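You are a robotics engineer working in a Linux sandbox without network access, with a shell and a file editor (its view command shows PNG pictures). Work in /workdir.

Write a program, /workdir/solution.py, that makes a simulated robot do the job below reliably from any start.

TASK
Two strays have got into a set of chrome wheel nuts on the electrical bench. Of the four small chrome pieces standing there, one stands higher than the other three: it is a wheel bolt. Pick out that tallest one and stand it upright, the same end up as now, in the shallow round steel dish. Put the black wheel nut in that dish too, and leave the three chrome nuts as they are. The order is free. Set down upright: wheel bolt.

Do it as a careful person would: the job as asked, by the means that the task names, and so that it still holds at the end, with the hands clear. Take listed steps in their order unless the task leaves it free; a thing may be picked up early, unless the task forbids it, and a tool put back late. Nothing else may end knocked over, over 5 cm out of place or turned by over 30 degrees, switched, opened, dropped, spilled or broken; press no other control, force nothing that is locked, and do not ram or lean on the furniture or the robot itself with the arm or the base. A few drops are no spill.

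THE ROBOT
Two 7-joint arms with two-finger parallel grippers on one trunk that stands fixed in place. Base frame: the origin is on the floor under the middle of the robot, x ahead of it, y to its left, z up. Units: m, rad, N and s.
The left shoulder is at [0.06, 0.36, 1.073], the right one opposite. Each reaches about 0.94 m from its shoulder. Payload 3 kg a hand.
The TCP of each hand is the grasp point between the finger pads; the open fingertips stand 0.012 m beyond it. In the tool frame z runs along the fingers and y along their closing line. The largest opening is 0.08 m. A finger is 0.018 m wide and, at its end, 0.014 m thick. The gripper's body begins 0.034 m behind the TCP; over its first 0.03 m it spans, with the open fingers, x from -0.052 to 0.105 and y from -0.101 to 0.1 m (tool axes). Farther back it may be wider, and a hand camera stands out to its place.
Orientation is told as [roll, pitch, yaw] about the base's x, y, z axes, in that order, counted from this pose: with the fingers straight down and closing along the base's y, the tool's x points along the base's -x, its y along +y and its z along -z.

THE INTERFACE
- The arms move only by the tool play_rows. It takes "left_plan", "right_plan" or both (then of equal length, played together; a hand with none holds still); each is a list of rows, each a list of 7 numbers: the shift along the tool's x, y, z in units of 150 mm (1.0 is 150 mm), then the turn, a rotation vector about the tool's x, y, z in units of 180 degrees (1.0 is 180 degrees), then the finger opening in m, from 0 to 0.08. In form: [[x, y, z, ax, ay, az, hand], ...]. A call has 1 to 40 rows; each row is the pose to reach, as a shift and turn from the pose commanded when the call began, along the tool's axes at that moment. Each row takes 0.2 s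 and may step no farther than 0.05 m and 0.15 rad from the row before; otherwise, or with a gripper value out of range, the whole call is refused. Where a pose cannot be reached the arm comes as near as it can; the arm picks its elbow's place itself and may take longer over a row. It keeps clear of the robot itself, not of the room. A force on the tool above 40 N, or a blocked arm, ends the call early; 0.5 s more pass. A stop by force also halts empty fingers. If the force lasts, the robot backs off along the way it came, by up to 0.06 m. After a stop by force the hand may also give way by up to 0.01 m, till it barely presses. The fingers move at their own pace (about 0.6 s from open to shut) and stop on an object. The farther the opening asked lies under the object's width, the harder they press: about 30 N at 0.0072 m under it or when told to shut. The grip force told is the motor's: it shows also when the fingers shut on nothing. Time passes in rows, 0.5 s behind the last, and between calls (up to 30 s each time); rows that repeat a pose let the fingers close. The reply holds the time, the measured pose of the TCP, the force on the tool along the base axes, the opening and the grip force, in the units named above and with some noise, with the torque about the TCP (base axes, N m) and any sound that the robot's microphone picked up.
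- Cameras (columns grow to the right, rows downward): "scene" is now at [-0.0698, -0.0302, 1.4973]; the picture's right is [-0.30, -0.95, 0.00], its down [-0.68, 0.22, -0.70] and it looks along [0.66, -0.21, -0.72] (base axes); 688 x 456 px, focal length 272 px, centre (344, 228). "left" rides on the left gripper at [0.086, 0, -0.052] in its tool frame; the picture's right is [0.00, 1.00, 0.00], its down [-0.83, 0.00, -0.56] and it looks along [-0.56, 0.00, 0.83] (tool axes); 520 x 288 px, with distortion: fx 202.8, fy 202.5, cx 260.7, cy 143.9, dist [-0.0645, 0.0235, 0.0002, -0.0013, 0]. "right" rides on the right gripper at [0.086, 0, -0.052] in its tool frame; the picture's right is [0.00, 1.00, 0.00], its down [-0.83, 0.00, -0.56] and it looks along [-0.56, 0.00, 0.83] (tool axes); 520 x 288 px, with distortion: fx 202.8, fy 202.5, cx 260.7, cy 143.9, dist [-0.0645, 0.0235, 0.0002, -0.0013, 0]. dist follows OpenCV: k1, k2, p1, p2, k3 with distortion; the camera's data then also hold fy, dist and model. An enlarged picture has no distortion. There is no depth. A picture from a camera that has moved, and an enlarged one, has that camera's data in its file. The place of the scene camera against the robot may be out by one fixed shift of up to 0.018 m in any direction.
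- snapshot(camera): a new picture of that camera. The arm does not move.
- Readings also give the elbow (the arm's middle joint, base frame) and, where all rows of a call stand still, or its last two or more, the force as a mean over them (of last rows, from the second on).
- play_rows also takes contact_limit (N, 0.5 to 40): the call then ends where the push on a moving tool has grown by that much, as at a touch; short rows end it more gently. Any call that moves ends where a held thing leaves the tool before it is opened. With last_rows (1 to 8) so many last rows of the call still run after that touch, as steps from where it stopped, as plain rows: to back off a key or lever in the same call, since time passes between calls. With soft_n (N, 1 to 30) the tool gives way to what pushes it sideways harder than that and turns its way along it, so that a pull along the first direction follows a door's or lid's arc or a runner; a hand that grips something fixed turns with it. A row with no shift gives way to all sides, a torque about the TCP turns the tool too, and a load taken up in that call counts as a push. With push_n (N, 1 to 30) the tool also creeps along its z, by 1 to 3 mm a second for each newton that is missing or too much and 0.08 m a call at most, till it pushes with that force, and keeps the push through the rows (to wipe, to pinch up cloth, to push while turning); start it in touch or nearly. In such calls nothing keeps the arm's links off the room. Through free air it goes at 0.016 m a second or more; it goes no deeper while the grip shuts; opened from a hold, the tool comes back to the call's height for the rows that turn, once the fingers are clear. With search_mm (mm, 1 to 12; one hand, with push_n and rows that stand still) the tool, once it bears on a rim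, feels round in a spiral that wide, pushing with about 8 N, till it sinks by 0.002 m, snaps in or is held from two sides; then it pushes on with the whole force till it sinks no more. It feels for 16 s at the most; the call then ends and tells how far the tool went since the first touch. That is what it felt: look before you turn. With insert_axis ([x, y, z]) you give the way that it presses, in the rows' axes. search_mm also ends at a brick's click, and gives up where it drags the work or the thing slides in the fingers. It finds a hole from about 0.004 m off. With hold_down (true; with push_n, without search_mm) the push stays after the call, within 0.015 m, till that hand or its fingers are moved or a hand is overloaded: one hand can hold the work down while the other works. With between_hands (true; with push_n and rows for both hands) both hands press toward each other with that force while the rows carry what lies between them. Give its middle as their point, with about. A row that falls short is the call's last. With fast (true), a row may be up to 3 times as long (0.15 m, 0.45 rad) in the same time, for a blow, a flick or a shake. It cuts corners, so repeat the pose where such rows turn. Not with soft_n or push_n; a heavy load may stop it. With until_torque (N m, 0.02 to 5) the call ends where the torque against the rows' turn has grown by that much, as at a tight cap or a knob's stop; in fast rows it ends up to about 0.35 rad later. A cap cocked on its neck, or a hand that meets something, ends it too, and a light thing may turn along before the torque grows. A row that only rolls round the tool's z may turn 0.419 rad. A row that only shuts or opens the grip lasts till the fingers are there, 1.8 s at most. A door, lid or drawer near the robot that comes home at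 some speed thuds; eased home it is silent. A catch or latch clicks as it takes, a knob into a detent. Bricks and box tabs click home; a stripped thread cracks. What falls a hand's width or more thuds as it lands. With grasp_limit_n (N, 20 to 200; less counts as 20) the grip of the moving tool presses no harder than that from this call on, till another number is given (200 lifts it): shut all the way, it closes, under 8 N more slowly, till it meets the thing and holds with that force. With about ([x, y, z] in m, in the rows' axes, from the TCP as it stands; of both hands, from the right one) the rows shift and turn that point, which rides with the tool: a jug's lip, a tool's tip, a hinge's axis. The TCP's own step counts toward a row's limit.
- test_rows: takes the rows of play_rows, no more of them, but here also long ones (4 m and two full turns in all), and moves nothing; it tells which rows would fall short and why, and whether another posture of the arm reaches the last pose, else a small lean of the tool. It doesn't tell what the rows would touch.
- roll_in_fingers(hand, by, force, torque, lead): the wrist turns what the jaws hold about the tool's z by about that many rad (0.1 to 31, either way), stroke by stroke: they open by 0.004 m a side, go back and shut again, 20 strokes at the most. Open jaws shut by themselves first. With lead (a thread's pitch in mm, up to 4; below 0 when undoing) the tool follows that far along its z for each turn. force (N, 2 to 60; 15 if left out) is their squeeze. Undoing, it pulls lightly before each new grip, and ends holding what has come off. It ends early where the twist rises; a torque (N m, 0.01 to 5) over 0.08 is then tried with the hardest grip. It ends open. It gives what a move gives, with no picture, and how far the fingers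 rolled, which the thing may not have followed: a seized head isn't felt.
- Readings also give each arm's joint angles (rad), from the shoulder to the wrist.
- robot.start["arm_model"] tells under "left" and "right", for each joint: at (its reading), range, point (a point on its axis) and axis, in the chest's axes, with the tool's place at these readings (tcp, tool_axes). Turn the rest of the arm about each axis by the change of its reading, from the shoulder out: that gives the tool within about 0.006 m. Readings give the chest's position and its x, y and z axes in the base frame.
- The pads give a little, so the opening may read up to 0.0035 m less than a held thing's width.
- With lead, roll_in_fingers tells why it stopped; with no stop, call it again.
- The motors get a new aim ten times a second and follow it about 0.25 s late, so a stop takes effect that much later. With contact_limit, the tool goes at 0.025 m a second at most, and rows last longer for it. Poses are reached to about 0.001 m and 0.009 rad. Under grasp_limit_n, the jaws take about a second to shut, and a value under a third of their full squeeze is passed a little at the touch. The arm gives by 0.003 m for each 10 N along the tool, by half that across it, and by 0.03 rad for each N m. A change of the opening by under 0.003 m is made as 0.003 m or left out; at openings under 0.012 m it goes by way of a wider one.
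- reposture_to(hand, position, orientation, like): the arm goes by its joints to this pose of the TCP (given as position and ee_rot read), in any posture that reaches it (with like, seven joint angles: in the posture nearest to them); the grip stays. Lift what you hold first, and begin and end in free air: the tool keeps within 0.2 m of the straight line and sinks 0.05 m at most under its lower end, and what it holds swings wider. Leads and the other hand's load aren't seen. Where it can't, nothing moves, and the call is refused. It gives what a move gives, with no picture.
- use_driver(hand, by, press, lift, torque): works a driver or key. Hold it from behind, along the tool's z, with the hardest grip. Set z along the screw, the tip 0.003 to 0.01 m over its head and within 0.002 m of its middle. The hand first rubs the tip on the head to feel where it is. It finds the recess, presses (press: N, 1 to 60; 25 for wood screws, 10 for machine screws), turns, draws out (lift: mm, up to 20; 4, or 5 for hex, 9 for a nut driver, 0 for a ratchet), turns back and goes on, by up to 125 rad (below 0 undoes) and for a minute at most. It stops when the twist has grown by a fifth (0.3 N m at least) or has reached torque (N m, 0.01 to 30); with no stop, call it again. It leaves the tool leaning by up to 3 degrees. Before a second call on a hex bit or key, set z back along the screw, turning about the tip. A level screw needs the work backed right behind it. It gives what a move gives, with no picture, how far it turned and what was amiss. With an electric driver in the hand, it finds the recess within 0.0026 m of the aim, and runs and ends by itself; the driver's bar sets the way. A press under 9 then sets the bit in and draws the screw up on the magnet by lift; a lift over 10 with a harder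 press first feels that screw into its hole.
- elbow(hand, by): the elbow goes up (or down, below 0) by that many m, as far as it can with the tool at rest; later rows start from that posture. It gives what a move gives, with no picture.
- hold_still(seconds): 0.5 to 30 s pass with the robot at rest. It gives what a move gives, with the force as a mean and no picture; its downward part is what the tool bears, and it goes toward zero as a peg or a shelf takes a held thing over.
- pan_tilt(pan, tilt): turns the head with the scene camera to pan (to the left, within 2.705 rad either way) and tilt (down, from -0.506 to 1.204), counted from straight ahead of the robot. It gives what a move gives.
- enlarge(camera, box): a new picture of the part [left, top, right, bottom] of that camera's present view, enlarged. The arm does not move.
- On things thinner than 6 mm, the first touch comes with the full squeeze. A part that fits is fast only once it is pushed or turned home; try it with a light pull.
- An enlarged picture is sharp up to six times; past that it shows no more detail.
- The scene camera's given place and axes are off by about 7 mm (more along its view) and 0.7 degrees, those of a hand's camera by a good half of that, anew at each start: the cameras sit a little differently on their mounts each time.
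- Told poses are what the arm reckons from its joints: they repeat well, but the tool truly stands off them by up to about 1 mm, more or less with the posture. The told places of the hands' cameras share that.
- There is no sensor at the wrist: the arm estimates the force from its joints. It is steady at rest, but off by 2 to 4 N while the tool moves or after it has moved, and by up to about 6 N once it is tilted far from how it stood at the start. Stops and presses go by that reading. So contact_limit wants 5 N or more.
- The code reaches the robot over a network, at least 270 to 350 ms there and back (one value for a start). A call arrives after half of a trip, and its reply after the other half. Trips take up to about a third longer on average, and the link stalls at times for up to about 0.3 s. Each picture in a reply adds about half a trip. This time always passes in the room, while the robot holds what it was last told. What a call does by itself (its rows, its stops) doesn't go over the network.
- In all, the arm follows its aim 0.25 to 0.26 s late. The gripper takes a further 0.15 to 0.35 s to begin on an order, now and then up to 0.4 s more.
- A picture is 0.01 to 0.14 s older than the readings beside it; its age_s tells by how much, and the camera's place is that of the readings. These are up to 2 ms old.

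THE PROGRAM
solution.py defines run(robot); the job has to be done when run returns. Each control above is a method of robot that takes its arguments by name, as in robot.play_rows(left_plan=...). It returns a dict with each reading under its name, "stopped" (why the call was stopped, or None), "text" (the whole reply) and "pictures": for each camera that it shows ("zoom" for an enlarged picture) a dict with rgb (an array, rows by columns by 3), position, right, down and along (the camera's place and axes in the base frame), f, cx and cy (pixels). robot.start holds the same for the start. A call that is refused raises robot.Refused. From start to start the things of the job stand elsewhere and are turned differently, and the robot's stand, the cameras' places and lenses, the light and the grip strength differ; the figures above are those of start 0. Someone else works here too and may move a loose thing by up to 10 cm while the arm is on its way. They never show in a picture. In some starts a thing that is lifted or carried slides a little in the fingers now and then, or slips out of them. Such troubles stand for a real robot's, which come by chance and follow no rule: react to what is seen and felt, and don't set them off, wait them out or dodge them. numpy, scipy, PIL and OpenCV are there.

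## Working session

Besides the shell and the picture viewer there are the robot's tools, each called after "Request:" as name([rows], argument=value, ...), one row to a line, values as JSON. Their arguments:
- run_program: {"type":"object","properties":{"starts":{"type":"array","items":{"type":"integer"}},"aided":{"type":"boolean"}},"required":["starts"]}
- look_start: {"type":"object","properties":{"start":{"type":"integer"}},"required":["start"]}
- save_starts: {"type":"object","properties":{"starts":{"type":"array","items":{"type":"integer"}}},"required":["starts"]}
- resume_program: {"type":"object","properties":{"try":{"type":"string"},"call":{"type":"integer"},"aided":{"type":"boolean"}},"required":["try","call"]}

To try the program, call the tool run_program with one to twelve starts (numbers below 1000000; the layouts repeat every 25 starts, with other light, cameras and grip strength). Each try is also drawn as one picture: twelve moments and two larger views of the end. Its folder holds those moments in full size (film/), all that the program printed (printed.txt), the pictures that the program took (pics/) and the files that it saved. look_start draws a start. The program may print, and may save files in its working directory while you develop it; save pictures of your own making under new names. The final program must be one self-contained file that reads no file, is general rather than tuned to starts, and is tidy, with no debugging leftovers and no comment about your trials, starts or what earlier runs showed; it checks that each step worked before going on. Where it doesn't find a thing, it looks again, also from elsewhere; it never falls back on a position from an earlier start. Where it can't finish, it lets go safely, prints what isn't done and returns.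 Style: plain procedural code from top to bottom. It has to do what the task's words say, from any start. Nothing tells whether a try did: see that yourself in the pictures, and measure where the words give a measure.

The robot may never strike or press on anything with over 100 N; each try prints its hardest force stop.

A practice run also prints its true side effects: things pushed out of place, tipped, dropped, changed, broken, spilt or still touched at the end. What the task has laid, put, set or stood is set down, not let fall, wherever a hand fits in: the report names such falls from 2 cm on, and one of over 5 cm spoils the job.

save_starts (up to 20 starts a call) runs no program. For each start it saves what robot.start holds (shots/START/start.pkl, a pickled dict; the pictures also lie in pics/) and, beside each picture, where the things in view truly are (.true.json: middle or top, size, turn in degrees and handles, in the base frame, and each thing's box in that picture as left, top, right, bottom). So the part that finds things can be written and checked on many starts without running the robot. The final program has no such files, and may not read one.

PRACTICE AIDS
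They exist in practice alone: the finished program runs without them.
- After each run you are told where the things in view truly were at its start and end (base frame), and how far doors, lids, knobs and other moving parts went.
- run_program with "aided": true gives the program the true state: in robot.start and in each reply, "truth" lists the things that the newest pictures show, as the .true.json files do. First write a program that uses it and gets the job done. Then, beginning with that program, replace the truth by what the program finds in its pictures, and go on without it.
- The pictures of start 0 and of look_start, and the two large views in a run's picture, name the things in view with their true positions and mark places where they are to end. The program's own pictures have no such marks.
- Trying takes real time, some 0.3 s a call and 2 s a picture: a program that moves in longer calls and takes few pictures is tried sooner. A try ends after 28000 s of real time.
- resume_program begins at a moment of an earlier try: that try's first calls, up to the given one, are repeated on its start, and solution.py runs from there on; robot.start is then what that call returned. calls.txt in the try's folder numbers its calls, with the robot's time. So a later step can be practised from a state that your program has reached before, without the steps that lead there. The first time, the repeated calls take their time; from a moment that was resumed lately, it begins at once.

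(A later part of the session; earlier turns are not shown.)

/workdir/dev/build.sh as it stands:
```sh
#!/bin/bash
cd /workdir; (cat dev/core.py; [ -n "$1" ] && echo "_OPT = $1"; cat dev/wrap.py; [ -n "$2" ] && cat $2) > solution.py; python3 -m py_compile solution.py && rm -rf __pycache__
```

```bash
cd /workdir; sed -n 1,420p dev/core.py
```

```text
"""Stand the wheel bolt upright in the steel dish and put the black wheel nut in with it.

The hand cameras survey the bench. Stereo gives the heights of all that stands there, and
outlines matched to the pictures' edges give the dish, the nuts and the taller bolt. Each
piece is then taken where the hand has most room, set down by touch and checked by sight.

A hand pose is (x, y, z, heading, lean): the fingers close along a level line at right
angles to the heading, and lean toward the heading from straight down.
"""
import cv2
import numpy as np
from scipy import ndimage
from scipy.spatial.transform import Rotation

UP = np.array([0.0, 0.0, 1.0])
RISE = np.array([0.0, 0.0, 1.0, 0.0, 0.0])
FINGERS_DOWN = np.diag([-1.0, 1.0, -1.0])
SIDE = {"left": 1, "right": -1}
OPEN = 0.08
REACH = 0.71
APPROACH_MARGIN = 0.011
RELEASE_MARGIN = 0.008
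SURVEY_BOX = (60, 0, 460, 222)
MAX_STEPS = 16
MAX_SURVEYS = 4
HEADINGS = np.radians(np.arange(-260, 96, 10))
LEANS = np.radians(np.arange(-55, 41, 5))

BENCH = 0.86
TRAVEL = BENCH + 0.28
DISH_FLOOR = 0.014
PIECE_RADIUS = 0.0115
BLACK = 0.38
STRAYS = ("nut", "bolt")
MAP_CORNER = np.array([0.45, -0.65, BENCH])
MAP_SHAPE = (140, 260, 56)
MAP_CELL = 0.005

# Solids of revolution: side profile and sharp rings as (radius, height over the foot).
SHAPES = {
    "bolt": dict(
        name="wheel bolt", height=0.048, width=0.012, grip_at=0.038,
        lying_height=0.008, grip_lying=0.012, sag=0.1,
        profile=[(0.0092, 0), (0.0092, 0.014), (0.011, 0.014), (0.006, 0.022), (0.006, 0.048)],
        rings=[(0.0092, 0), (0.011, 0.014), (0.006, 0.022), (0.006, 0.048)]),
    "nut": dict(
        name="black wheel nut", height=0.03, width=0.021, grip_at=0.025,
        lying_height=0.01, grip_lying=-0.004, sag=0.0,
        profile=[(0.0103, 0), (0.0103, 0.021), (0.0095, 0.021), (0.0075, 0.03)],
        rings=[(0.0103, 0), (0.0075, 0.03), (0.006, 0.03)]),
    "dish": dict(
        height=0.05,
        profile=[(0.05, 0), (0.057, 0.048), (0.06, 0.048), (0.06, 0.05)],
        rings=[(0.06, 0.049), (0.056, 0.05), (0.048, DISH_FLOOR)]),
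}

readings = {}
cameras = {}


# ---------------------------------------------------------------- geometry

def unit(vectors):
    return vectors / np.maximum(np.linalg.norm(vectors, axis=-1, keepdims=True), 1e-9)


def grid(*axes):
    return np.stack(np.meshgrid(*axes, indexing="ij"), -1).reshape(-1, len(axes))


def level(angles):
    """Level unit vectors at these angles from straight ahead."""
    return np.stack([np.cos(angles), np.sin(angles), np.zeros_like(angles)], -1)


def apart(a, b):
    """Distance between two places as seen from above."""
    return np.linalg.norm(a[..., :2] - b[..., :2], axis=-1)


def segment_distance(points, a, b):
    share = np.clip((points - a) @ (b - a) / ((b - a) @ (b - a)), 0, 1)
    return np.linalg.norm(points - a - share[..., None] * (b - a), axis=-1)


def tool_axes(poses):
    angles = np.stack([-poses[..., 4], poses[..., 3]], -1)
    return Rotation.from_euler("yz", angles).as_matrix() @ FINGERS_DOWN


def standing(axis):
    return abs(axis[2]) > 0.5


def rest_height(kind, axis):
    """Height of a thing's middle over what it rests on."""
    return SHAPES[kind]["height"] / 2 if standing(axis) else SHAPES[kind]["lying_height"]


# ---------------------------------------------------------------- the arms

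def shoulder(hand):
    return np.array([0.06, 0.36 * SIDE[hand], 1.073])


def wrist(hand, poses):
    """Centre of the wrist, and the direction in which it is set off from the tool's axis."""
    along = tool_axes(poses)[..., 2]
    back = poses[..., :3] - 0.207 * along
    inward = shoulder(hand) - back
    offset = unit(inward - (inward * along).sum(-1, keepdims=True) * along)
    return back + 0.088 * offset, offset


def stretch(hand, poses):
    return np.linalg.norm(wrist(hand, poses)[0] - shoulder(hand), axis=-1)


def twist(hand, poses):
    """Angle of the last joint, signed alike for both arms."""
    outward = poses[..., :3] - shoulder(hand)
    rough = poses[..., 3] - np.arctan2(outward[..., 1], outward[..., 0])
    offset = np.einsum("...ij,...i->...j", tool_axes(poses), wrist(hand, poses)[1])
    exact = np.arctan2(offset[..., 1], offset[..., 0])
    return SIDE[hand] * (rough + (exact - rough + np.pi) % (2 * np.pi) - np.pi)


def within_reach(hand, pose):
    """The pose, drawn in toward the shoulder as far as the arm needs."""
    pose = np.array(pose, float)
    while stretch(hand, pose) > REACH + 0.004:
        pose[:2] += 0.002 * unit((shoulder(hand) - pose[:3])[:2])
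    return pose


def measured(hand):
    """Position and axes of the tool by the last readings."""
    turn = Rotation.from_euler("xyz", readings[hand + "_ee_rot"]).as_matrix()
    return np.array(readings[hand + "_position"], float), turn @ FINGERS_DOWN


def pose_now(hand):
    position, axes = measured(hand)
    heading = SIDE[hand] * np.arctan2(-axes[0, 1], axes[1, 1])
    heading = SIDE[hand] * ((heading + 4.6) % (2 * np.pi) - 4.6)
    return np.r_[position, heading, np.arctan2(axes[:, 2] @ level(heading), -axes[2, 2])]


def rows_to(hand, poses, gap):
    position, axes = measured(hand)
    turns = Rotation.from_matrix(axes.T @ tool_axes(poses)).as_rotvec()
    return np.c_[(poses[:, :3] - position) @ axes / 0.15, turns / np.pi, np.full(len(poses), gap)].tolist()


def line(start, end, step):
    """Poses on the way from one pose to another, at most a step and a small turn apart."""
    way = end - start
    count = int(max(np.linalg.norm(way[:3]) / step, np.linalg.norm(way[3:]) / 0.12)) + 1
    return np.linspace(start, end, count + 1)[1:]


def is_at(hand, pose):
    miss = pose - pose_now(hand)
    return np.linalg.norm(miss[:3]) < 0.006 and np.linalg.norm(miss[3:]) < 0.04


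def follow(robot, hand, poses, gap, **limits):
    """Go through these poses. True if the hand got to the last one without a stop."""
    while len(poses):
        count = min(40, np.sum(np.cumsum(np.linalg.norm(np.diff(poses[:, 3:], axis=0), axis=1)) < 2.7) + 1)
        try:
            readings.update(robot.play_rows(**{hand + "_plan": rows_to(hand, poses[:count], gap)}, **limits))
        except robot.Refused:
            return False
        if readings["stopped"] or not is_at(hand, poses[count - 1]):
            return False
        poses = poses[count:]
    return True


def move(robot, hand, pose, gap, step=0.035, **limits):
    return follow(robot, hand, line(pose_now(hand), pose, step), gap, **limits)


def opening(hand):
    return float(np.clip(readings[hand + "_finger_gap"], 0, OPEN))


def set_fingers(robot, hand, gap):
    """Open or shut the fingers and tell the opening that they came to."""
    readings.update(robot.play_rows(**{hand + "_plan": [[0, 0, 0, 0, 0, 0, gap]] * 2}))
    return opening(hand)


def high(hand, x, y, heading=None, lean=-0.6):
    """A pose at the height of travel; unless told otherwise, with the camera looking straight down."""
    return within_reach(hand, [x, y, TRAVEL, -np.pi * SIDE[hand] if heading is None else heading, lean])


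def travel(robot, hand, pose):
    """Lift the empty hand straight out of the clutter and swing it to a high pose, elbow up."""
    start, gap = pose_now(hand), opening(hand)
    if start[2] < TRAVEL - 0.1:
        move(robot, hand, within_reach(hand, start + 0.07 * RISE), gap, step=0.015)
    if start[2] < TRAVEL - 0.02:
        move(robot, hand, high(hand, *start[:2], *start[3:]), gap)
    outward = pose[:3] - shoulder(hand)
    bend = np.interp(stretch(hand, pose), [0.42, 0.6, 0.72], [2.4, 1.6, 0.7])
    joints = [-SIDE[hand] * np.arctan2(outward[1], outward[0]), 1.5 - 0.75 * bend, 0, bend, 0, 0.8, twist(hand, pose)]
    orientation = Rotation.from_matrix(tool_axes(pose) @ FINGERS_DOWN).as_euler("xyz")
    try:
        readings.update(robot.reposture_to(hand=hand, position=pose[:3].tolist(), orientation=orientation.tolist(),
                                           like=[float(angle) for angle in joints]))
    except robot.Refused:
        pass
    return move(robot, hand, pose, OPEN)


def park(robot, hand):
    rest = high(hand, 0.6, 0.52 * SIDE[hand], lean=-0.4) + 0.04 * RISE
    if not is_at(hand, rest):
        travel(robot, hand, rest)


def bring(robot, hand, pose):
    """Bring one hand over the bench, with the other out of its way."""
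    park(robot, "left" if hand == "right" else "right")
    return travel(robot, hand, pose)


def finger_points(gap):
    """Points on the two fingers, in tool axes."""
    x, share, z = grid([-0.0105, 0, 0.0105], [0, 1], np.linspace(0.012, -0.036, 13)).T
    finger = np.c_[x, gap / 2 + share * np.interp(-z, [0.006, 0.026], [0.015, 0.026]), z]
    return finger, finger * [1, -1, 1]


def body_points():
    """Points on the gripper's body and its camera, in tool axes."""
    camera = [(0.095, -0.052), (0.112, -0.07), (0.095, -0.087), (0.078, -0.068), (0.055, -0.085)]
    return np.vstack([
        grid([-0.018, 0.018], np.linspace(-0.102, 0.102, 27), [-0.036]),
        grid([-0.026, 0.026], np.linspace(-0.102, 0.102, 15), [-0.07, -0.11]),
        grid([-0.053, -0.042, -0.03], [-0.016, 0, 0.016], [-0.048, -0.06, -0.085]),
        [(x, y, z) for x, z in camera for y in (-0.021, 0, 0.021)]])


# ---------------------------------------------------------------- pictures

def project(view, points):
    seen = (points - view["eye"]) @ view["axes"].T
    return seen[..., :2] / np.maximum(seen[..., 2:], 1e-3) * view["f"] + view["centre"] - 0.5


def as_view(shot):
    return dict(rgb=shot["rgb"], eye=np.array(shot["position"]), f=shot["f"], edges={},
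                axes=np.array([shot["right"], shot["down"], shot["along"]]),
                centre=np.array([shot["cx"], shot["cy"]]), clear=np.ones(shot["rgb"].shape[:2], "f4"))


def picture(robot, hand, box):
    """An undistorted picture from a hand's camera, with the fingers masked out."""
    view = as_view(robot.enlarge(camera=hand, box=[int(edge) for edge in box])["pictures"]["zoom"])
    position, axes = measured(hand)
    view["eye"] += axes @ cameras[hand]["shift"]
    for finger in finger_points(readings[hand + "_finger_gap"] - 0.002):
        corners = project(view, position + (finger * [1.1, 1, 1]) @ axes.T)
        cv2.fillConvexPoly(view["clear"], cv2.convexHull(corners.astype("i4")), 0)
    return view


def close_up(robot, hand, point, radius):
    """A picture enlarged to show this far round a point."""
    camera = cameras[hand]
    position, axes = measured(hand)
    local = (point - position) @ axes
    size = np.array(camera["rgb"].shape[1::-1])
    zoom = np.clip(size[1] * np.linalg.norm(local - camera["eye"]) / (2 * radius * camera["f"]), 1, 6)
    corner = np.clip(project(camera, local) - size / zoom / 2, 0, size - size / zoom)
    return picture(robot, hand, np.r_[corner, corner + size / zoom])


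def edge_map(view, sigma):
    """Doubled edge direction, weighted by how clear the edge is, and the mask of what is in sight."""
    sigma = 2 ** (round(2 * np.log2(max(sigma, 1.0))) / 2)
    if sigma not in view["edges"]:
        image = cv2.GaussianBlur(view["rgb"].astype("f4"), (0, 0), sigma)
        gx, gy = cv2.Sobel(image, -1, 1, 0), cv2.Sobel(image, -1, 0, 1)
        xx, yy, xy = (gx * gx).sum(2), (gy * gy).sum(2), (gx * gy).sum(2)
        energy = xx + yy
        grain = 6 * np.percentile(energy, 30) + 150 / sigma ** 2
        weight = view["clear"] / (energy / 2 + cv2.GaussianBlur(energy, (0, 0), 2.5 * sigma) / 2 + grain)
        view["edges"][sigma] = np.dstack([(xx - yy) * weight, 2 * xy * weight, view["clear"]]).astype("f4")
    return view["edges"][sigma]


def sample(image, pixels):
    return cv2.remap(image, pixels.astype("f4"), None, cv2.INTER_LINEAR)


def match(view, points, tangents, shifts, blur):
    """For each shift of an outline: how well edges run along it, and the share of it in sight."""
    steps = project(view, points + 1e-4 * tangents) - project(view, points)
    angle = 2 * np.arctan2(steps[:, 1], steps[:, 0])
    depth = np.mean((points - view["eye"]) @ view["axes"][2])
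    edges = sample(edge_map(view, blur * view["f"] / depth), project(view, points + shifts[:, None]))
    return -(edges[..., 0] @ np.cos(angle) + edges[..., 1] @ np.sin(angle)) / len(points), edges[..., 2].mean(1)


def calibrate(robot, hand):
    """Find where the camera truly sits on the hand from where it sees the open fingers."""
    view = as_view(robot.enlarge(camera=hand, box=[130, 150, 390, 288])["pictures"]["zoom"])
    position, axes = measured(hand)
    pad_edges = np.array([
        [(8.6, 2, 10.5), (8.6, 12.5, 10.5)], [(8.6, 8.8, 9.5), (8.6, 8.9, -3.5)],
        [(8.6, 1, -4.5), (8.6, 7.9, -4.5)], [(7.6, 7.8, -4.5), (-7.6, 7.8, -4.5)],
        [(-8.6, 1, -4.5), (-8.6, 6.8, -4.5)], [(8.6, 13.5, 9.5), (8.6, 13.7, -3.5)]]) / 1000
    pad_edges += [0.0015, readings[hand + "_finger_gap"] / 2, -0.0008]
    ends = position + np.vstack([pad_edges, pad_edges * [1, -1, 1]]) @ axes.T
    points = np.linspace(ends[:, 0], ends[:, 1], 8).reshape(-1, 3)
    tangents = np.tile(unit(ends[:, 1] - ends[:, 0]), (8, 1))
    shift = np.zeros(3)
    for span, count, blur in [(0.015, 31, 0.0006), (0.0015, 13, 0.0002)]:
        shifts = shift + grid(*[np.linspace(-span, span, count)] * 3)
        scores = match(view, points, tangents, -shifts @ axes.T, blur)[0]
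        shift = shifts[scores.argmax()]
    if scores.max() > 0.5:
        cameras[hand].update(shift=shift, calibrated=True)


# ---------------------------------------------------------------- finding things

def outline(kind, middle, axis, eye):
    """Points and tangents of the rings and sides of a thing that can be seen from the eye."""
    shape = SHAPES[kind]
    profile = np.array(shape["profile"])
    foot = middle - axis * shape["height"] / 2
    sight = eye - foot
    near = unit(sight - (sight @ axis) * axis)
    side = np.cross(axis, near)
    points, tangents = [], []
    for radius, height in shape["rings"]:
        angle = np.linspace(0, 2 * np.pi, min(int(radius * 4200), 72), endpoint=False)[:, None]
        points.append(foot + height * axis + radius * (np.cos(angle) * near + np.sin(angle) * side))
        tangents.append(np.cos(angle) * side - np.sin(angle) * near)
    for (r0, z0), (r1, z1) in zip(profile[:-1], profile[1:]):
        if z1 - z0 < 0.003:
            continue
        grazing = (r0 + (r1 - r0) / (z1 - z0) * (sight @ axis - z0)) / max(sight @ near, 1e-6)
        share = np.linspace(0.1, 0.9, min(int((z1 - z0) / 0.0015), 16))[:, None]
        for sign in (1, -1) if abs(grazing) < 1 else ():
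            out = grazing * near + sign * np.sqrt(1 - grazing ** 2) * side
            points.append(foot + (z0 + share * (z1 - z0)) * axis + (r0 + share * (r1 - r0)) * out)
            tangents.append(np.tile(unit((z1 - z0) * axis + (r1 - r0) * out), (len(share), 1)))
    points, tangents = np.vstack(points), np.vstack(tangents)
    lengths = np.linspace(0.002, 0.13 if kind == "dish" else 0.05, 25)[:, None]
    rays = points[:, None] + unit(eye - points)[:, None] * lengths - foot
    height = rays @ axis
    radius = np.linalg.norm(rays - height[..., None] * axis, axis=2)
    wall = np.interp(height, profile[:, 1], profile[:, 0], left=-1, right=-1)
    within = (radius[:, :1] < wall[:, :1] - 0.001) & (kind == "dish")
    hidden = (np.where(within, radius > wall, radius < wall - 0.0005) & (wall > 0)).any(1)
    return points[~hidden], tangents[~hidden]


def fit(views, kind, spot, axes, span, blur, slack=0):
    """The best match of a shape resting within span of a spot, its axis along one of these.

    Slack lets each view be out by so many steps, for views from both hands and from afar.
    """
    steps = np.linspace(-span, span, 2 * round(span / blur / 1.2) + 1)
    shifts = grid(steps, steps, [0.0])
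    best = dict(kind=kind, spot=spot, axis=axes[0], score=0.0)
    for axis in axes:
        total, seen = np.zeros(len(shifts)), np.zeros(len(shifts))
        for view in views:
            points, tangents = outline(kind, spot + rest_height(kind, axis) * UP, axis, view["eye"])
            agreement, share = match(view, points, tangents, shifts, blur)
            loose = ndimage.maximum_filter(agreement.reshape(len(steps), -1), 2 * slack + 1).ravel()
            total += 0.8 * loose + 0.2 * agreement
            seen += share
        scores = total / np.maximum(seen, 2.0 if slack else 0.6 * len(views))
        if scores.max() > best["score"]:
            best.update(spot=spot + shifts[scores.argmax()], axis=axis, score=scores.max())
    return best


def middle(thing):
    return thing["spot"] + rest_height(thing["kind"], thing["axis"]) * UP


def core_of(piece):
    """Ends of the line round which a piece is a rod of PIECE_RADIUS."""
    half = piece["axis"] * (SHAPES[piece["kind"]]["height"] / 2 - 0.008)
    return middle(piece) - half, middle(piece) + half


def lying_axes(kind, angles):
    return list(unit(level(angles) - SHAPES[kind]["sag"] * UP))


def refine(views, thing, span):
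    """A thing's place again, more exactly, from close pictures."""
    for reach, blur, swing in [(span, 0.0012, 0.4), (0.0025, 0.0006, 0.1)]:
        axes = [thing["axis"]]
        if not standing(thing["axis"]):
            angle = np.arctan2(thing["axis"][1], thing["axis"][0])
            axes = lying_axes(thing["kind"], angle + np.linspace(-swing, swing, 7))
        thing = fit(views, thing["kind"], thing["spot"], axes, reach, blur)
    return thing


def in_sight(views, point):
    return [view for view in views if sample(view["clear"], project(view, point[None, None]))[0, 0] > 0.5]


def brightness(views, thing):
    """How bright a piece is against the surface round it."""
    inside = middle(thing) + grid(*[np.linspace(-0.007, 0.007, 5)] * 3)
    around = thing["spot"] + 0.03 * level(np.linspace(0, 2 * np.pi, 40))
```

```bash
cd /workdir; sed -n 420,936p dev/core.py
```

```text
    around = thing["spot"] + 0.03 * level(np.linspace(0, 2 * np.pi, 40))
    ratios = []
    for view in in_sight(views, middle(thing)):
        piece, surface = (sample(view["rgb"], project(view, points[None])).mean(2) for points in (inside, around))
        ratios.append(piece.mean() / max(np.percentile(surface, 60), 1))
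    return np.median(ratios or [1.0])


def attitudes(kind, tumbled):
    """The directions that a piece's axis may have: upright, or any in which it can come to rest."""
    if not tumbled:
        return [UP]
    return [UP] + lying_axes(kind, np.radians(np.arange(0, 360, 15))) + ([-UP] if kind == "nut" else [])


def candidates(views, kind, seeds, tumbled, blur, slack=0):
    """Likely places of a stray near the seeds, best first. The nut must be black, the bolt must not."""
    found = []
    for seed in seeds:
        piece = fit(in_sight(views, seed + 0.02 * UP), kind, seed, attitudes(kind, tumbled), 0.014, blur, slack)
        if piece["score"] > 0.25 and (brightness(views, piece) < BLACK) == (kind == "nut"):
            found.append(piece)
    found.sort(key=lambda piece: -piece["score"])
    return [piece for rank, piece in enumerate(found)
            if all(apart(piece["spot"], better["spot"]) > 0.015 for better in found[:rank])]


def identify(views, kind, seeds, tumbled):
    """The stray of this kind near the seeds, from close pictures; None if it is not there.

    A chrome piece is the bolt only if the bolt's tall outline fits it better than a nut's low one.
    """
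    for piece in candidates(views, kind, seeds, tumbled, 0.0012)[:3]:
        piece = refine(views, piece, 0.004)
        as_nut = refine(views, dict(piece, kind="nut", axis=UP), 0.014)["score"] if kind == "bolt" else 0
        if piece["score"] > max(0.5, as_nut):
            return piece
    return None


def look_round(robot, point, radius):
    """Three enlarged pictures of a place, from its left, its right and the front."""
    hand = "left" if point[1] > 0 else "right"
    views = []
    for dx, dy in [(-0.05, 0.12), (-0.16, 0.0), (-0.05, -0.12)]:
        pose = high(hand, point[0] + dx, point[1] + SIDE[hand] * dy)
        if views:
            move(robot, hand, pose, OPEN)
        else:
            bring(robot, hand, pose)
        views.append(close_up(robot, hand, point + 0.02 * UP, radius))
    return views


def confirm(robot, guesses, tumbled):
    """Look closely at the likeliest places in turn, till the stray is at one."""
    for guess in guesses[:4]:
        piece = identify(look_round(robot, guess["spot"], 0.055), guess["kind"], [guess["spot"]], tumbled)
        if piece:
            return piece
    return None


def search_near(robot, scene, kind, point):
    """Find a stray on the bench round the place where it was last."""
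    point = np.r_[point[:2], BENCH]
    views = look_round(robot, point, 0.14)
    seeds = point + grid(*[np.arange(-5, 6) * 0.026] * 2, [0])
    seeds = seeds[(apart(seeds, point) < 0.14) & (apart(seeds, scene["dish"]["spot"]) > 0.05) & (seeds[:, 0] > scene["front"])]
    return confirm(robot, candidates(views, kind, seeds, True, 0.0012), True)


def inspect_dish(robot, dish):
    """Look into the dish. Returns where it is now, or None, and the strays in it."""
    views = look_round(robot, dish["spot"], 0.085)
    dish = refine(views, dish, 0.03)
    if dish["score"] < 0.4:
        return None, {}
    seeds = dish["spot"] + grid([-0.026, 0, 0.026], [-0.026, 0, 0.026], [DISH_FLOOR])
    found = [identify(views, kind, seeds, True) for kind in STRAYS]
    return dish, {piece["kind"]: piece for piece in found if piece and apart(piece["spot"], dish["spot"]) < 0.045}


def stereo(view, others):
    """Points of the room at the view's edges, each on the level plane where the other views agree with it."""
    def detail(shot):
        image = np.log(shot["rgb"].astype("f4").mean(2) + 30)
        return cv2.GaussianBlur(image, (0, 0), 0.9) - cv2.GaussianBlur(image, (0, 0), 3)

    def pooled(image):
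        return cv2.GaussianBlur(image, (0, 0), 2.2)

    def lens(shot):
        x, y = shot["centre"] - 0.5
        return np.array([[shot["f"], 0, x], [0, shot["f"], y], [0, 0, 1]]) @ shot["axes"]

    own, to_ray = detail(view), np.linalg.inv(lens(view))
    energy = pooled(own * own)
    energy += np.percentile(energy, 25)
    nearness = np.arange(0.7, 6.4, 0.035)
    agreement = np.zeros((len(others), len(nearness)) + own.shape, "f4")
    for layers, other in zip(agreement, others):
        image = detail(other)
        for layer, near in zip(layers, nearness):
            plane = lens(other) @ (np.eye(3) - near * np.outer(view["eye"] - other["eye"], UP)) @ to_ray
            warped = cv2.warpPerspective(image, plane, own.shape[::-1], flags=cv2.INTER_LINEAR | cv2.WARP_INVERSE_MAP)
            layer[:] = 2 * pooled(own * warped) / (energy + pooled(warped * warped))
    mean = agreement.mean(0)
    best, choice = mean.max(0), mean.argmax(0)
    rival = np.where(np.abs(np.arange(len(nearness))[:, None, None] - choice) > 7, mean, -1).max(0)
    weakest = np.take_along_axis(agreement.min(0), choice[None], 0)[0]
    slope = cv2.Sobel(own, -1, 1, 0) ** 2 + cv2.Sobel(own, -1, 0, 1) ** 2
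    sure = ndimage.binary_opening((best > 0.6) & (best > rival + 0.1), np.ones((2, 2))) & (weakest > 0.5)
    rows, columns = np.nonzero(sure & (slope > 0.8 * cv2.GaussianBlur(slope, (0, 0), 3)) & (view["clear"] > 0))
    rays = np.c_[columns, rows, np.ones(len(rows))] @ to_ray.T
    return view["eye"] - rays / (nearness[choice[rows, columns]] * rays[:, 2])[:, None]


def height_map(clouds):
    """Height over the bench of each map cell, from the points that several clouds or many neighbours bear out."""
    spans = [(start, start + count * MAP_CELL) for start, count in zip(MAP_CORNER - MAP_CELL / 2, MAP_SHAPE)]
    counts = np.array([np.histogramdd(cloud, MAP_SHAPE, spans)[0] for cloud in clouds], "f4")
    near = 27 * ndimage.uniform_filter(counts, (1, 3, 3, 3))
    solid = counts.any(0) & ((np.minimum(near, 5).sum(0) > 8.5) | (near.sum(0) > 35))
    heights = (solid * np.arange(MAP_SHAPE[2])).max(2) * MAP_CELL
    broad = ndimage.uniform_filter((heights > 0.014).astype(float), 5) > 0.35
    return heights * (heights > np.where(broad, 0.014, 0.024))


def survey(robot, count):
    """Look over the whole bench, each time from somewhat other places. None if there is no dish."""
    views, clouds = [], []
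    aside = 0.02 * level(2.4 * count)[:2] * (count > 0)
    for hand, side in SIDE.items():
        for x, y in np.array([(0.8, 0.32), (0.8, 0.1), (0.63, 0.1), (0.63, 0.32)]) + aside:
            bring(robot, hand, high(hand, x, side * (y + 0.04)))
            if not cameras[hand]["calibrated"]:
                calibrate(robot, hand)
            group = [picture(robot, hand, SURVEY_BOX)]
            for pose in high(hand, x, side * y), high(hand, x - 0.04, side * y):
                move(robot, hand, pose, OPEN)
                group.append(picture(robot, hand, SURVEY_BOX))
            views.append(group.pop(1))
            clouds.append(stereo(views[-1], group))
    points = np.vstack(clouds)
    on_bench = points[np.abs(points[:, 2] - BENCH) < 0.008]
    if len(on_bench) < 100:
        return None
    front = np.percentile(on_bench[:, 0], 1)
    spots = (MAP_CORNER + MAP_CELL * grid(*map(range, MAP_SHAPE[:2]), [0])).reshape(MAP_SHAPE[:2] + (3,))
    heights = height_map(clouds) * (spots[..., 0] > front + 0.005)

    rim = ndimage.maximum_filter(np.abs(heights - SHAPES["dish"]["height"]) < 0.011, 27)
    seeds = spots[::12, ::12][rim[::12, ::12]]
    dishes = [fit(in_sight(views, seed), "dish", seed, [UP], 0.032, 0.0025, 1) for seed in seeds]
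    if not dishes:
        return None
    dish, strays = inspect_dish(robot, max(dishes, key=lambda dish: dish["score"]))
    if dish is None:
        return None
    heights[apart(spots, dish["spot"]) < np.where(heights < 0.063, 0.072, 0.058)] = 0

    tops = ndimage.maximum_filter(heights, 5)
    for kind in [kind for kind in STRAYS if kind not in strays]:
        for tumbled in (False, True):
            small = (tops > (0.014 if tumbled else 0.6 * SHAPES[kind]["height"])) & (tops < 0.063)
            guesses = candidates(views, kind, spots[::4, ::4][small[::4, ::4]], tumbled, 0.0015, 1)
            piece = confirm(robot, guesses, count > 0 or tumbled)
            if piece:
                strays[kind] = piece
                away = segment_distance(spots + (middle(piece)[2] - BENCH) * UP, *core_of(piece))
                heights[(away < 0.024) & (heights < 2 * rest_height(kind, piece["axis"]) + 0.015)] = 0
                break
    solid = (np.arange(MAP_SHAPE[2]) * MAP_CELL < heights[..., None] + 0.001) & (heights[..., None] > 0)
    field = (ndimage.distance_transform_edt(~solid) - ndimage.distance_transform_edt(solid)) * MAP_CELL
    return dict(field=field - np.sign(field) * MAP_CELL / 2, front=front, dish=dish, strays=strays, failed=[], turned=None)


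# ---------------------------------------------------------------- planning

def distance(scene, points, kind):
    """Distance of points from the clutter, the dish's wall and the stray of the other kind."""
    cells = np.moveaxis((points - MAP_CORNER) / MAP_CELL, -1, 0)
    room = ndimage.map_coordinates(scene["field"], cells, order=1, mode="nearest")
    section = np.stack([apart(points, scene["dish"]["spot"]), points[..., 2] - BENCH], -1)
    room = np.minimum(room, segment_distance(section, np.array([0.05, 0.002]), np.array([0.058, 0.048])) - 0.002)
    for other in scene["strays"].values():
        if other["kind"] != kind:
            room = np.minimum(room, segment_distance(points, *core_of(other)) - PIECE_RADIUS)
    return room


def clearance(scene, hand, poses, kind, gap, hold=None, slide=0.0):
    """The least room round the hand, its wrist and what it holds, were that to slide down a little."""
    axes = tool_axes(poses)

    def placed(points):
        return poses[:, None, :3] + points @ axes.transpose(0, 2, 1)

    centre, offset = wrist(hand, poses)
    across = 0.05 * np.cross(axes[..., 2], offset)
    links = np.stack([centre - across, centre + across, centre - 0.088 * offset, poses[:, :3] - 0.15 * axes[..., 2]], 1)
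    room = distance(scene, placed(np.vstack(finger_points(gap))), kind).min(1)
    for points, radius in [(placed(body_points()), 0.0), (links, 0.055)]:
        room = np.minimum(room, np.minimum(distance(scene, points, kind), points[..., 2] - BENCH).min(1) - radius)
    if hold:
        core = hold["middle"] + np.linspace(-1, 1, 5)[:, None] * hold["axis"] * (SHAPES[kind]["height"] / 2 - 0.008)
        room = np.minimum(room, distance(scene, placed(core) - slide * UP, kind).min(1) - PIECE_RADIUS)
    return room


def pose_costs(scene, hand, poses, kind, gap, least, hold=None):
    """Low for roomy and easy poses, infinite for those out of reach or with less than the least room."""
    reach = np.maximum(stretch(hand, poses), stretch(hand, poses + 0.07 * RISE))
    turn = twist(hand, poses)
    costs = np.full(len(poses), np.inf)
    fair = (reach < REACH) & (turn > -3.55) & (turn < 1.95)
    if fair.any():
        room = clearance(scene, hand, poses[fair], kind, gap, hold)
        effort = 0.1 * np.exp((reach - REACH) / 0.01) + 0.01 * np.abs(turn + 3) + 0.1 * (poses[:, 4] + 0.3) ** 2
        costs[fair] = np.where(room > least, np.exp(-room / 0.006) + effort[fair], np.inf)
    return costs


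def grip_width(kind, endwise):
    return SHAPES[kind]["height" if endwise else "width"]


def grasp_poses(hand, piece, lean, endwise=False):
    """Poses that take a standing piece by its upper part, or a lying one across its axis or end to end."""
    shape = SHAPES[piece["kind"]]
    if standing(piece["axis"]):
        point, headings = piece["spot"] + shape["grip_at"] * UP, SIDE[hand] * HEADINGS
    else:
        point = piece["spot"] + piece["axis"] * [1, 1, 0] * (0 if endwise else shape["grip_lying"])
        point[2] += 0.001 + 0.012 * np.cos(lean) + 0.009 * abs(np.sin(lean))
        headings = np.arctan2(piece["axis"][1], piece["axis"][0]) + np.pi * (np.arange(-3, 3) + endwise / 2)
        headings = headings[np.abs(SIDE[hand] * headings - HEADINGS.mean()) < 3.1]
    return np.array([np.r_[point, heading, lean] for heading in headings])


def hold_of(piece, pose, endwise):
    """How a piece sits in the hand, in tool axes, once it is gripped at this pose."""
    axes = tool_axes(pose)
    return dict(kind=piece["kind"], middle=(middle(piece) - pose[:3]) @ axes, axis=piece["axis"] @ axes,
                width=grip_width(piece["kind"], endwise))


def place_poses(hand, hold, lean, spots):
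    """For each spot and heading, the pose that sets the held piece down there; and the piece's axis."""
    poses = np.c_[np.zeros((len(HEADINGS), 3)), SIDE[hand] * HEADINGS, np.full(len(HEADINGS), lean)]
    offsets, axes = tool_axes(poses) @ hold["middle"], tool_axes(poses) @ hold["axis"]
    poses = np.tile(poses, (len(spots), 1, 1))
    poses[..., :3] = spots[:, None] + rest_height(hold["kind"], axes[0]) * UP - offsets
    return poses.reshape(-1, 5), np.tile(axes, (len(spots), 1))


def dish_spots(scene, piece):
    """Spots on the dish's floor, with their costs. The nut should leave room for the bolt across from it."""
    centre = scene["dish"]["spot"] + DISH_FLOOR * UP
    radii, angles = grid([0.01, 0.017, 0.024], np.radians(np.arange(0, 360, 30))).T
    spots = centre + radii[:, None] * level(angles)
    if piece["kind"] == "bolt":
        return spots, 4 * radii
    costs = []
    for spot, angle in zip(spots, angles):
        later = dict(scene, strays={"nut": dict(piece, spot=spot, axis=UP)})
        bolt = dict(kind="bolt", spot=centre - 0.024 * level(angle), axis=UP)
        poses = {hand: np.vstack([grasp_poses(hand, bolt, lean)[::2] for lean in LEANS[LEANS < 0.1]]) for hand in SIDE}
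        gap = grip_width("bolt", False) + RELEASE_MARGIN
        costs.append(min(2.0, *(pose_costs(later, hand, poses[hand], "bolt", gap, 0.0).min() for hand in SIDE)))
    return spots, np.array(costs)


def bench_spots(scene, piece):
    """Free spots on the bench, well in from its edge and near the piece and the dish, with their costs."""
    spots = grid(scene["front"] + np.arange(0.05, 0.2, 0.02), np.arange(-0.4, 0.41, 0.02), [BENCH])
    spots = spots[apart(spots, scene["dish"]["spot"]) > 0.09]
    free = np.minimum(distance(scene, spots + 0.01 * UP, piece["kind"]), spots[:, 0] - scene["front"])
    costs = 3 * np.exp(-free / 0.025) + 2 * (spots[:, 0] - scene["front"])
    costs += 0.7 * apart(spots, piece["spot"]) + 0.7 * apart(spots, scene["dish"]["spot"])
    best = np.argsort(costs)[:40:2]
    return spots[best], costs[best]


def picks_for(scene, piece, least):
    """For each hand and lean, the best ways to take a piece, as (cost, hand, pose, endwise)."""
    picks, upright = [], standing(piece["axis"])
    for hand in SIDE:
        for lean, endwise in grid(LEANS, [0] if upright else [0, 1]):
            poses = grasp_poses(hand, piece, lean, endwise)
            gap = grip_width(piece["kind"], endwise) + APPROACH_MARGIN
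            costs = pose_costs(scene, hand, poses, piece["kind"], gap, least) + 0.3 * endwise
            for failed in scene["failed"]:
                costs += np.linalg.norm((poses - failed) * [50, 50, 50, 2, 3], axis=1) < 1
            for index in np.argsort(costs)[:1 if upright else 2]:
                if np.isfinite(costs[index]):
                    picks.append((costs[index], hand, poses[index], endwise))
    return picks


def plans_for(scene, piece, aim, least):
    """Ways to move a piece: into the "dish", or onto the bench to "stand" it up or "turn" it to the robot."""
    spots, spot_costs = (dish_spots if aim == "dish" else bench_spots)(scene, piece)
    lying = not standing(piece["axis"])
    plans = []
    for pick_cost, hand, pick, endwise in picks_for(scene, piece, least):
        hold = hold_of(piece, pick, endwise)
        lean = np.arctan2(-hold["axis"][0], -hold["axis"][2]) if aim == "stand" else pick[4]
        if abs(lean) > 1 or (aim == "stand" and endwise):
            continue
        places, axes = place_poses(hand, hold, lean, spots)
        swing = np.abs(places[:, 3] - pick[3])
        effort = pick_cost + np.repeat(spot_costs, len(HEADINGS)) + 0.03 * swing
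        allowed = np.flatnonzero((swing < 2.9) & ((axes[:, 0] < -0.93) | (aim != "turn" or not lying)))
        # The rim can keep a leaning hand from bringing a lying nut right down to the floor.
        for short in (0.0, 0.01) if aim == "dish" and lying else (0.0,):
            poses = places[allowed] + short * RISE
            costs = pose_costs(scene, hand, poses, piece["kind"], hold["width"] + RELEASE_MARGIN, -0.003, hold)
            costs += effort[allowed] + 40 * short
            if np.isfinite(costs).any():
                plans.append(dict(cost=costs.min(), aim=aim, hand=hand, pick=pick, endwise=endwise,
                                  place=poses[costs.argmin()], short=short))
    return sorted(plans, key=lambda plan: plan["cost"])


def choose_plan(robot, scene, piece):
    """Bring a hand over the piece with a plan that its arm can follow; None if there is none.

    A lying bolt is stood up on the bench first. Where there is no direct way, a piece is moved to a free spot.
    """
    direct = "stand" if piece["kind"] == "bolt" and not standing(piece["axis"]) else "dish"
    for least in (0.001, -0.004):
        for aim in [direct] if scene["turned"] == piece["kind"] else [direct, "turn"]:
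            for plan in plans_for(scene, piece, aim, least)[:4]:
                hand, pick, place = plan["hand"], plan["pick"], plan["place"]
                if not bring(robot, hand, high(hand, *pick[:2], *pick[3:])):
                    continue
                lifted = np.linspace(pick, place, 8) + 0.05 * RISE
                rows = rows_to(hand, np.vstack([pick + 0.07 * RISE, pick, lifted, place]), OPEN)
                if "fall short" not in robot.test_rows(**{hand + "_plan": rows})["text"]:
                    return plan
    return None


def clear_heights(scene, hand, poses, kind, gap, hold=None):
    """The poses, each raised till there is room to spare round the hand and what it holds."""
    poses = poses.copy()
    for _ in range(50):
        tight = (clearance(scene, hand, poses, kind, gap, hold, slide=0.012) < 0.01) & (poses[:, 2] < TRAVEL)
        if not tight.any():
            break
        poses[tight, 2] += 0.005
    return poses


def route(scene, hand, hold, start, end):
    """Poses from a grip to over the end pose, above bare bench where that can be, and clear of all on the way."""
    corners = grid(np.arange(scene["front"] + 0.04, max(start[0], end[0]) + 0.05, 0.02), np.linspace(start[1], end[1], 9))
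    options = []
    for corner in [(start[:2] + end[:2]) / 2, *corners]:
        legs = apart(start, corner), apart(corner, end)
        via = np.r_[corner, (start + (end - start) * legs[0] / max(sum(legs), 1e-6))[2:]]
        poses = np.vstack([start, line(start, via, 0.015), line(via, end, 0.015)]) + 0.03 * RISE
        cells = ((poses[:, :2] - MAP_CORNER[:2]) / MAP_CELL).T
        bare = np.minimum(ndimage.map_coordinates(scene["field"][..., 2], cells, order=1), poses[:, 0] - scene["front"])
        risk = sum(legs) * np.mean(1 + 10 * np.exp(-bare / 0.02))
        options.append((risk + (stretch(hand, poses).max() > REACH + 0.004), poses))
    poses = clear_heights(scene, hand, min(options, key=lambda option: option[0])[1], hold["kind"], hold["width"], hold)
    steps = np.abs(np.arange(len(poses)) - np.arange(len(poses))[:, None])
    poses[:, 2] = (poses[:, 2] - 0.015 * np.maximum(steps - 1, 0)).max(1)
    poses = np.array([within_reach(hand, pose) for pose in poses])
    return np.vstack([line(start, poses[0], 0.015), poses[1:]])


# ---------------------------------------------------------------- handling

def holding(hand):
    return opening(hand) > 0.007


def pick_up(robot, scene, piece, plan):
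    """Close in on a piece by sight and grip it. Returns the pose of the grip and the hold, or None."""
    hand, pick, endwise = plan["hand"], plan["pick"], plan["endwise"]
    width = grip_width(piece["kind"], endwise)
    hover = clear_heights(scene, hand, pick[None] + 0.06 * RISE, piece["kind"], OPEN)[0]
    if not move(robot, hand, within_reach(hand, hover), OPEN, step=0.025):
        return None
    seen = refine([close_up(robot, hand, middle(piece), 0.045)], piece, 0.014)
    if seen["score"] < 0.55:
        return None
    options = grasp_poses(hand, seen, pick[4], endwise)
    pick = options[np.abs(options[:, 3] - pick[3]).argmin()]
    gap = width + APPROACH_MARGIN
    move(robot, hand, within_reach(hand, np.r_[pick[:2], hover[2], pick[3:]]), gap)
    for _ in range(2):
        if not is_at(hand, pick):
            move(robot, hand, pick, gap, step=0.004, contact_limit=10)
    if np.linalg.norm((pose_now(hand) - pick)[:3]) > 0.004:
        return None
    between = refine([close_up(robot, hand, middle(seen), 0.04)], seen, 0.02)
    if between["score"] > 0.65 and apart(between["spot"], seen["spot"]) > 0.005:
        return None
    if abs(set_fingers(robot, hand, 0.0) - width + 0.001) > 0.004:
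        set_fingers(robot, hand, gap)
        return None
    return pick, hold_of(seen, pick, endwise)


def carry(robot, scene, hand, hold, end):
    """Bring the held piece over a pose. False if it slipped out or the arm was stopped."""
    return follow(robot, hand, route(scene, hand, hold, pose_now(hand), end), 0.0) and holding(hand)


def lower(robot, hand, place, past):
    """Lower the held piece till it touches, at most this far past the pose. False if it is lost or blocked.

    A piece that has slid down in the fingers touches early; an early touch counts once it repeats.
    """
    move(robot, hand, place + 0.012 * RISE, 0.0, step=0.004, contact_limit=7)
    touch = np.inf
    for _ in range(4):
        if holding(hand):
            move(robot, hand, place - past * RISE, 0.0, step=0.001, contact_limit=5)
        earlier, touch = touch, pose_now(hand)[2] - place[2]
        if not holding(hand) or touch < 0.003 or abs(touch - earlier) < 0.002:
            break
        move(robot, hand, pose_now(hand) + 0.004 * RISE, 0.0)
    return holding(hand) and touch < 0.025


def transfer(robot, scene, piece, plan):
    """Move a piece as planned. True if it was set down there; else it is left, put back or was lost."""
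    hand, place = plan["hand"], plan["place"].copy()
    grip = pick_up(robot, scene, piece, plan)
    if grip is None:
        scene["failed"].append(plan["pick"])
        return False
    pick, hold = grip
    fine = carry(robot, scene, hand, hold, place)
    if fine and plan["aim"] == "dish":
        dish = refine([close_up(robot, hand, middle(scene["dish"]), 0.1)], scene["dish"], 0.02)
        place[:3] += dish["spot"] - scene["dish"]["spot"]
        fine = dish["score"] > 0.35 and move(robot, hand, np.r_[place[:2], pose_now(hand)[2], place[3:]], 0.0)
    fine = fine and lower(robot, hand, place, 0.0 if plan["short"] else 0.004)
    if not fine and holding(hand):
        scene["failed"].append(plan["pick"])
        if carry(robot, scene, hand, hold, pick):
            lower(robot, hand, pick, 0.004)
        elif holding(hand):
            lower(robot, hand, np.r_[pose_now(hand)[:2], pick[2], pose_now(hand)[3:]], 0.004)
    for _ in range(3):
        if set_fingers(robot, hand, hold["width"] + RELEASE_MARGIN) > hold["width"] + RELEASE_MARGIN - 0.002:
            break
    return fine


def in_dish(scene, kind):
    piece = scene["strays"].get(kind)
    return piece is not None and apart(piece["spot"], scene["dish"]["spot"]) < 0.045


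def look_again(robot, scene, kind, point):
    """See what came of handling a piece that was last at this point. False if the bench needs a new survey."""
    expected = {other for other in STRAYS if other != kind and in_dish(scene, other)}
    dish, contents = scene["dish"], {}
    if apart(point, dish["spot"]) < 0.15:
        dish, contents = inspect_dish(robot, dish)
        if dish is None or not expected <= set(contents):
            return False
    scene["dish"] = dish
    scene["strays"].update(contents)
    scene["strays"][kind] = contents.get(kind) or search_near(robot, scene, kind, point)
    return scene["strays"][kind] is not None


def run(robot):
    readings.update(robot.start)
    for hand in SIDE:
        position, axes = measured(hand)
        camera = as_view(robot.start["pictures"][hand])
        cameras[hand] = dict(camera, eye=(camera["eye"] - position) @ axes, axes=camera["axes"] @ axes,
                             shift=np.zeros(3), calibrated=False)

    scene, surveys, set_down, undone = None, 0, set(), list(STRAYS)
    for _ in range(MAX_STEPS):
        while scene is None and surveys < MAX_SURVEYS:
            scene = survey(robot, surveys)
            surveys += 1
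        if scene is None:
            break
        placed = [kind for kind in STRAYS if in_dish(scene, kind) and (kind == "nut" or standing(scene["strays"][kind]["axis"]))]
        undone = [kind for kind in STRAYS if kind not in placed or kind not in set_down]
        if not undone:
            break

        plan = None
        for kind in [kind for kind in undone if kind in scene["strays"]]:
            plan = choose_plan(robot, scene, scene["strays"][kind])
            if plan:
                break
            if kind in placed:
                set_down.add(kind)
        if plan is None:
            scene = scene if set_down.issuperset(undone) and set(placed).issuperset(undone) else None
            continue

        moved = transfer(robot, scene, scene["strays"][kind], plan)
        set_down = set_down | {kind} if moved and plan["aim"] == "dish" else set_down - {kind}
        scene["turned"] = kind if moved and plan["aim"] == "turn" else None
        if not look_again(robot, scene, kind, pose_now(plan["hand"])[:3]):
            scene = None

    for hand in SIDE:
        park(robot, hand)
    for kind in undone:
        print(f"Not done: the {SHAPES[kind]['name']} was not seen set down in the dish as asked.")
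```

```bash
cd /workdir; cat dev/wrap.py; cat dev/off.py; cat dev/show.py; nproc; free -g
```

```text
# ================= practice wrapper =================
import pickle as _pk, time as _tm, traceback as _tb
_LOG = open('log.txt', 'w'); _V = []; _T = {}; _E = []
_OPT = globals().get('_OPT', {})
def _log(*a): print(f"{readings.get('clock',0):6.1f}", *a, file=_LOG, flush=True)
def _f(t): return None if t is None else f"{t['kind']}@{np.round(t['spot'],4).tolist()} ax{np.round(t['axis'],2).tolist()} s{t['score']:.2f} b{t.get('brightness',-1):.2f}"
class _Proxy:
    def __init__(s, r): s.r = r; s.start = r.start; s.Refused = r.Refused
    def __getattr__(s, n):
        def call(**k):
            try: z = getattr(s.r, n)(**k)
            except s.Refused as e: _log('   REFUSED', n, str(e)[:200]); raise
            if n == 'reposture_to' and _OPT.get('joints'): _log('   repo', np.round(k['like'], 2).tolist(), z[k['hand'] + '_joint angles'])
            if z.get('stopped'): _log('   STOP', z['stopped'][:90])
            if n == 'test_rows' and 'short' in z['text']: _log('   TEST', z['text'][:200])
            if n == 'enlarge':
                h = k['camera']; _V.append(dict(tag=_T.get('tag'), hand=h, cam={a: b for a, b in z['pictures']['zoom'].items() if a != 'rgb'}, rgb=z['pictures']['zoom']['rgb'], pose=measured(h), gap=readings[h + '_finger_gap'], truth=z.get('truth'), shift=cameras[h]['shift'], box=k['box']))
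                for t in z.get('truth') or []:
                    if t['name'] in ('wheel bolt', 'black wheel nut', 'top dish'):
                        new = (t.get('centre', t.get('top')), t.get('tilt'))
                        if _T.get(t['name']) != new: _log('   truth', len(_V) - 1, t['name'], new)
                        _T[t['name']] = new
            return z
        return call
def _watch(name, show):
    fn = globals()[name]
    def w(*a, **k):
        old = _T.get('tag'); t = _tm.process_time()
        if name in ('survey', 'inspect_dish', 'pick_up', 'transfer', 'calibrate', 'search_near', 'confirm'): _T['tag'] = name
        r = fn(*a, **k); _T['tag'] = old
        m = show(r, *a, **k)
        if m: _log(name, m, f"[{_tm.process_time()-t:.1f}s v{len(_V)-1}]")
        return r
    globals()[name] = w
def _scene(r, *a):
    if r is None: return 'NONE'
    _E.append(dict(r, field=None, strays=dict(r['strays']), H=((r['field'] < 0) * np.arange(56)).max(2).astype('u1')))
    return f"{_f(r['dish'])} front {r['front']:.3f} | " + ' | '.join(_f(t) for t in r['strays'].values())
_watch('survey', _scene)
_watch('calibrate', lambda r, rb, h: f"{h} {np.round(cameras[h]['shift']*1000,1)} {cameras[h]['calibrated']}")
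_watch('candidates', lambda r, v, k, s, *a: f"{len(s)} seeds: " + ' | '.join(_f(t) for t in r[:3]) if len(s) > 1 else None)
_watch('identify', lambda r, v, k, s, t: (_f(dict(r, brightness=brightness(v, r))) + f" asnut {refine(v, dict(r, kind='nut', axis=UP), 0.014)['score']:.2f}") if r else 'none ' + k)
_watch('inspect_dish', lambda r, *a: str(_f(r[0])))
_watch('refine', lambda r, v, t, s: _f(r) + f" moved {1000*apart(r['spot'],t['spot']):.1f}" if len(v) == 1 else None)
def _plan(r, rb, sc, p):
    if r is None: return 'NONE ' + _f(p)
    k = p['kind']; h = hold_of(p, r['pick'], r['endwise'])
    c = [1000 * clearance(sc, r['hand'], q[None], k, h['width'] + m, hh)[0] for q, m, hh in ((r['pick'], APPROACH_MARGIN, None), (r['place'], RELEASE_MARGIN, h))]
    return f"{k} {r['aim']} {r['hand']} cost {r['cost']:.2f} short {r['short']} end {r['endwise']} pick {np.round(r['pick'],3).tolist()} place {np.round(r['place'],3).tolist()} room {c[0]:.1f} {c[1]:.1f}"
_watch('choose_plan', _plan)
_watch('route', lambda r, *a: f"{len(r)} rows z " + ' '.join(f"{1000*(z-BENCH):.0f}" for z in r[::3, 2]))
_watch('follow', lambda r, rb, h, g, gap, **k: None if r else f"FAIL {h} miss {np.round(pose_now(h)-g[-1],4).tolist()} gap {readings[h+'_finger_gap']} F {readings[h+'_wrist_force']} {k} J {readings[h+'_joint angles'] if not readings['stopped'] else ''}")
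_watch('set_fingers', lambda r, rb, h, g: f"{g:.3f} -> {r}")
_watch('pick_up', lambda r, *a: 'ok' if r is not None else 'NONE')
_watch('lower', lambda r, rb, h, p, past: f"{r} dz {1000*(pose_now(h)[2]-p[2]):.1f} F {readings[h+'_wrist_force']}")
_watch('transfer', lambda r, *a: str(r))
_watch('look_again', lambda r, *a: str(r))
globals().update(_OPT.get('set', {}))
_watch('search_near', lambda r, *a: str(_f(r)))
_watch('confirm', lambda r, *a: None)
_run = run
def run(robot):
    try:
        _run(_Proxy(robot))
    except Exception:
        _log(_tb.format_exc()); print('EXCEPTION', _tb.format_exc()[-400:])
    finally:
        _log('END'); _pk.dump([dict(v, rgb=cv2.imencode('.jpg', v['rgb'], [cv2.IMWRITE_JPEG_QUALITY, 98])[1]) for v in _V], open('views.pkl', 'wb')); _pk.dump(_E, open('scenes.pkl', 'wb'))
import sys,time,pickle,glob; sys.path.insert(0,'dev')
import numpy as np, cv2, core as C
from show import sheet
from scipy import ndimage
from scipy.spatial.transform import Rotation as Rot
class Fake:
    def enlarge(s,**k): return {'pictures':{'zoom':dict(s.d['cam'],rgb=s.d['rgb'])}}
def view(d):
    h=d['hand']; p,R=d['pose']
    C.readings.update({h+'_position':p,h+'_ee_rot':Rot.from_matrix(R@C.FINGERS_DOWN).as_euler('xyz'),h+'_finger_gap':d['gap']})
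    C.cameras[h]=dict(shift=d['shift']); f=Fake(); f.d=d
    return C.picture(f,h,[0,0,1,1])
def load(run):
    V=pickle.load(open(f'runs/{run}/views.pkl','rb'))
    for d in V:
        if d['rgb'].ndim<3: d['rgb']=cv2.imdecode(d['rgb'],1)
    return V
def tr(d,name): return [t for t in d['truth'] or [] if t['name']==name]
def hm(H,k=3):
    c=cv2.applyColorMap(np.clip(H/0.2*255,0,255).astype('u1'),cv2.COLORMAP_TURBO)[...,::-1]*(H>0)[...,None]
    return cv2.resize(c[::-1,::-1].astype('u1'),None,fx=k,fy=k,interpolation=cv2.INTER_NEAREST)
def fmt(t): return None if t is None else f"{t['kind']}@{np.round(t['spot'],4).tolist()} ax{np.round(t['axis'],2).tolist()} s{t['score']:.2f} b{t.get('brightness',-1):.2f}"
import sys,pickle,cv2,numpy as np
def sheet(ims,cols,out,labels=None):
    h=max(i.shape[0] for i in ims); w=max(i.shape[1] for i in ims)
    W=np.zeros((h*((len(ims)+cols-1)//cols),w*cols,3),np.uint8)
    for k,i in enumerate(ims):
        if i.ndim==2: i=np.dstack([i]*3)
        i=np.ascontiguousarray(i).copy()
        if labels: cv2.putText(i,labels[k],(3,12),0,0.4,(255,255,0))
        W[k//cols*h:k//cols*h+i.shape[0],k%cols*w:k%cols*w+i.shape[1]]=i
    cv2.imwrite(out,W[...,::-1])
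if __name__=='__main__':
    V=pickle.load(open(sys.argv[1]+'/views.pkl','rb'))
    idx=eval(sys.argv[2])
    sheet([V[i]['rgb'] for i in idx],3,'view/a.png',[f"{i} {V[i]['tag']} {V[i]['hand']}" for i in idx])
2
               total        used        free      shared  buff/cache   available
Mem:               3           0           3           0           0           3
Swap:              0           0           0
```

```bash
cd /workdir; dev/build.sh "{'set':{'MAX_STEPS':6,'MAX_SURVEYS':2},'joints':True}"
```

```text
(no output)
```

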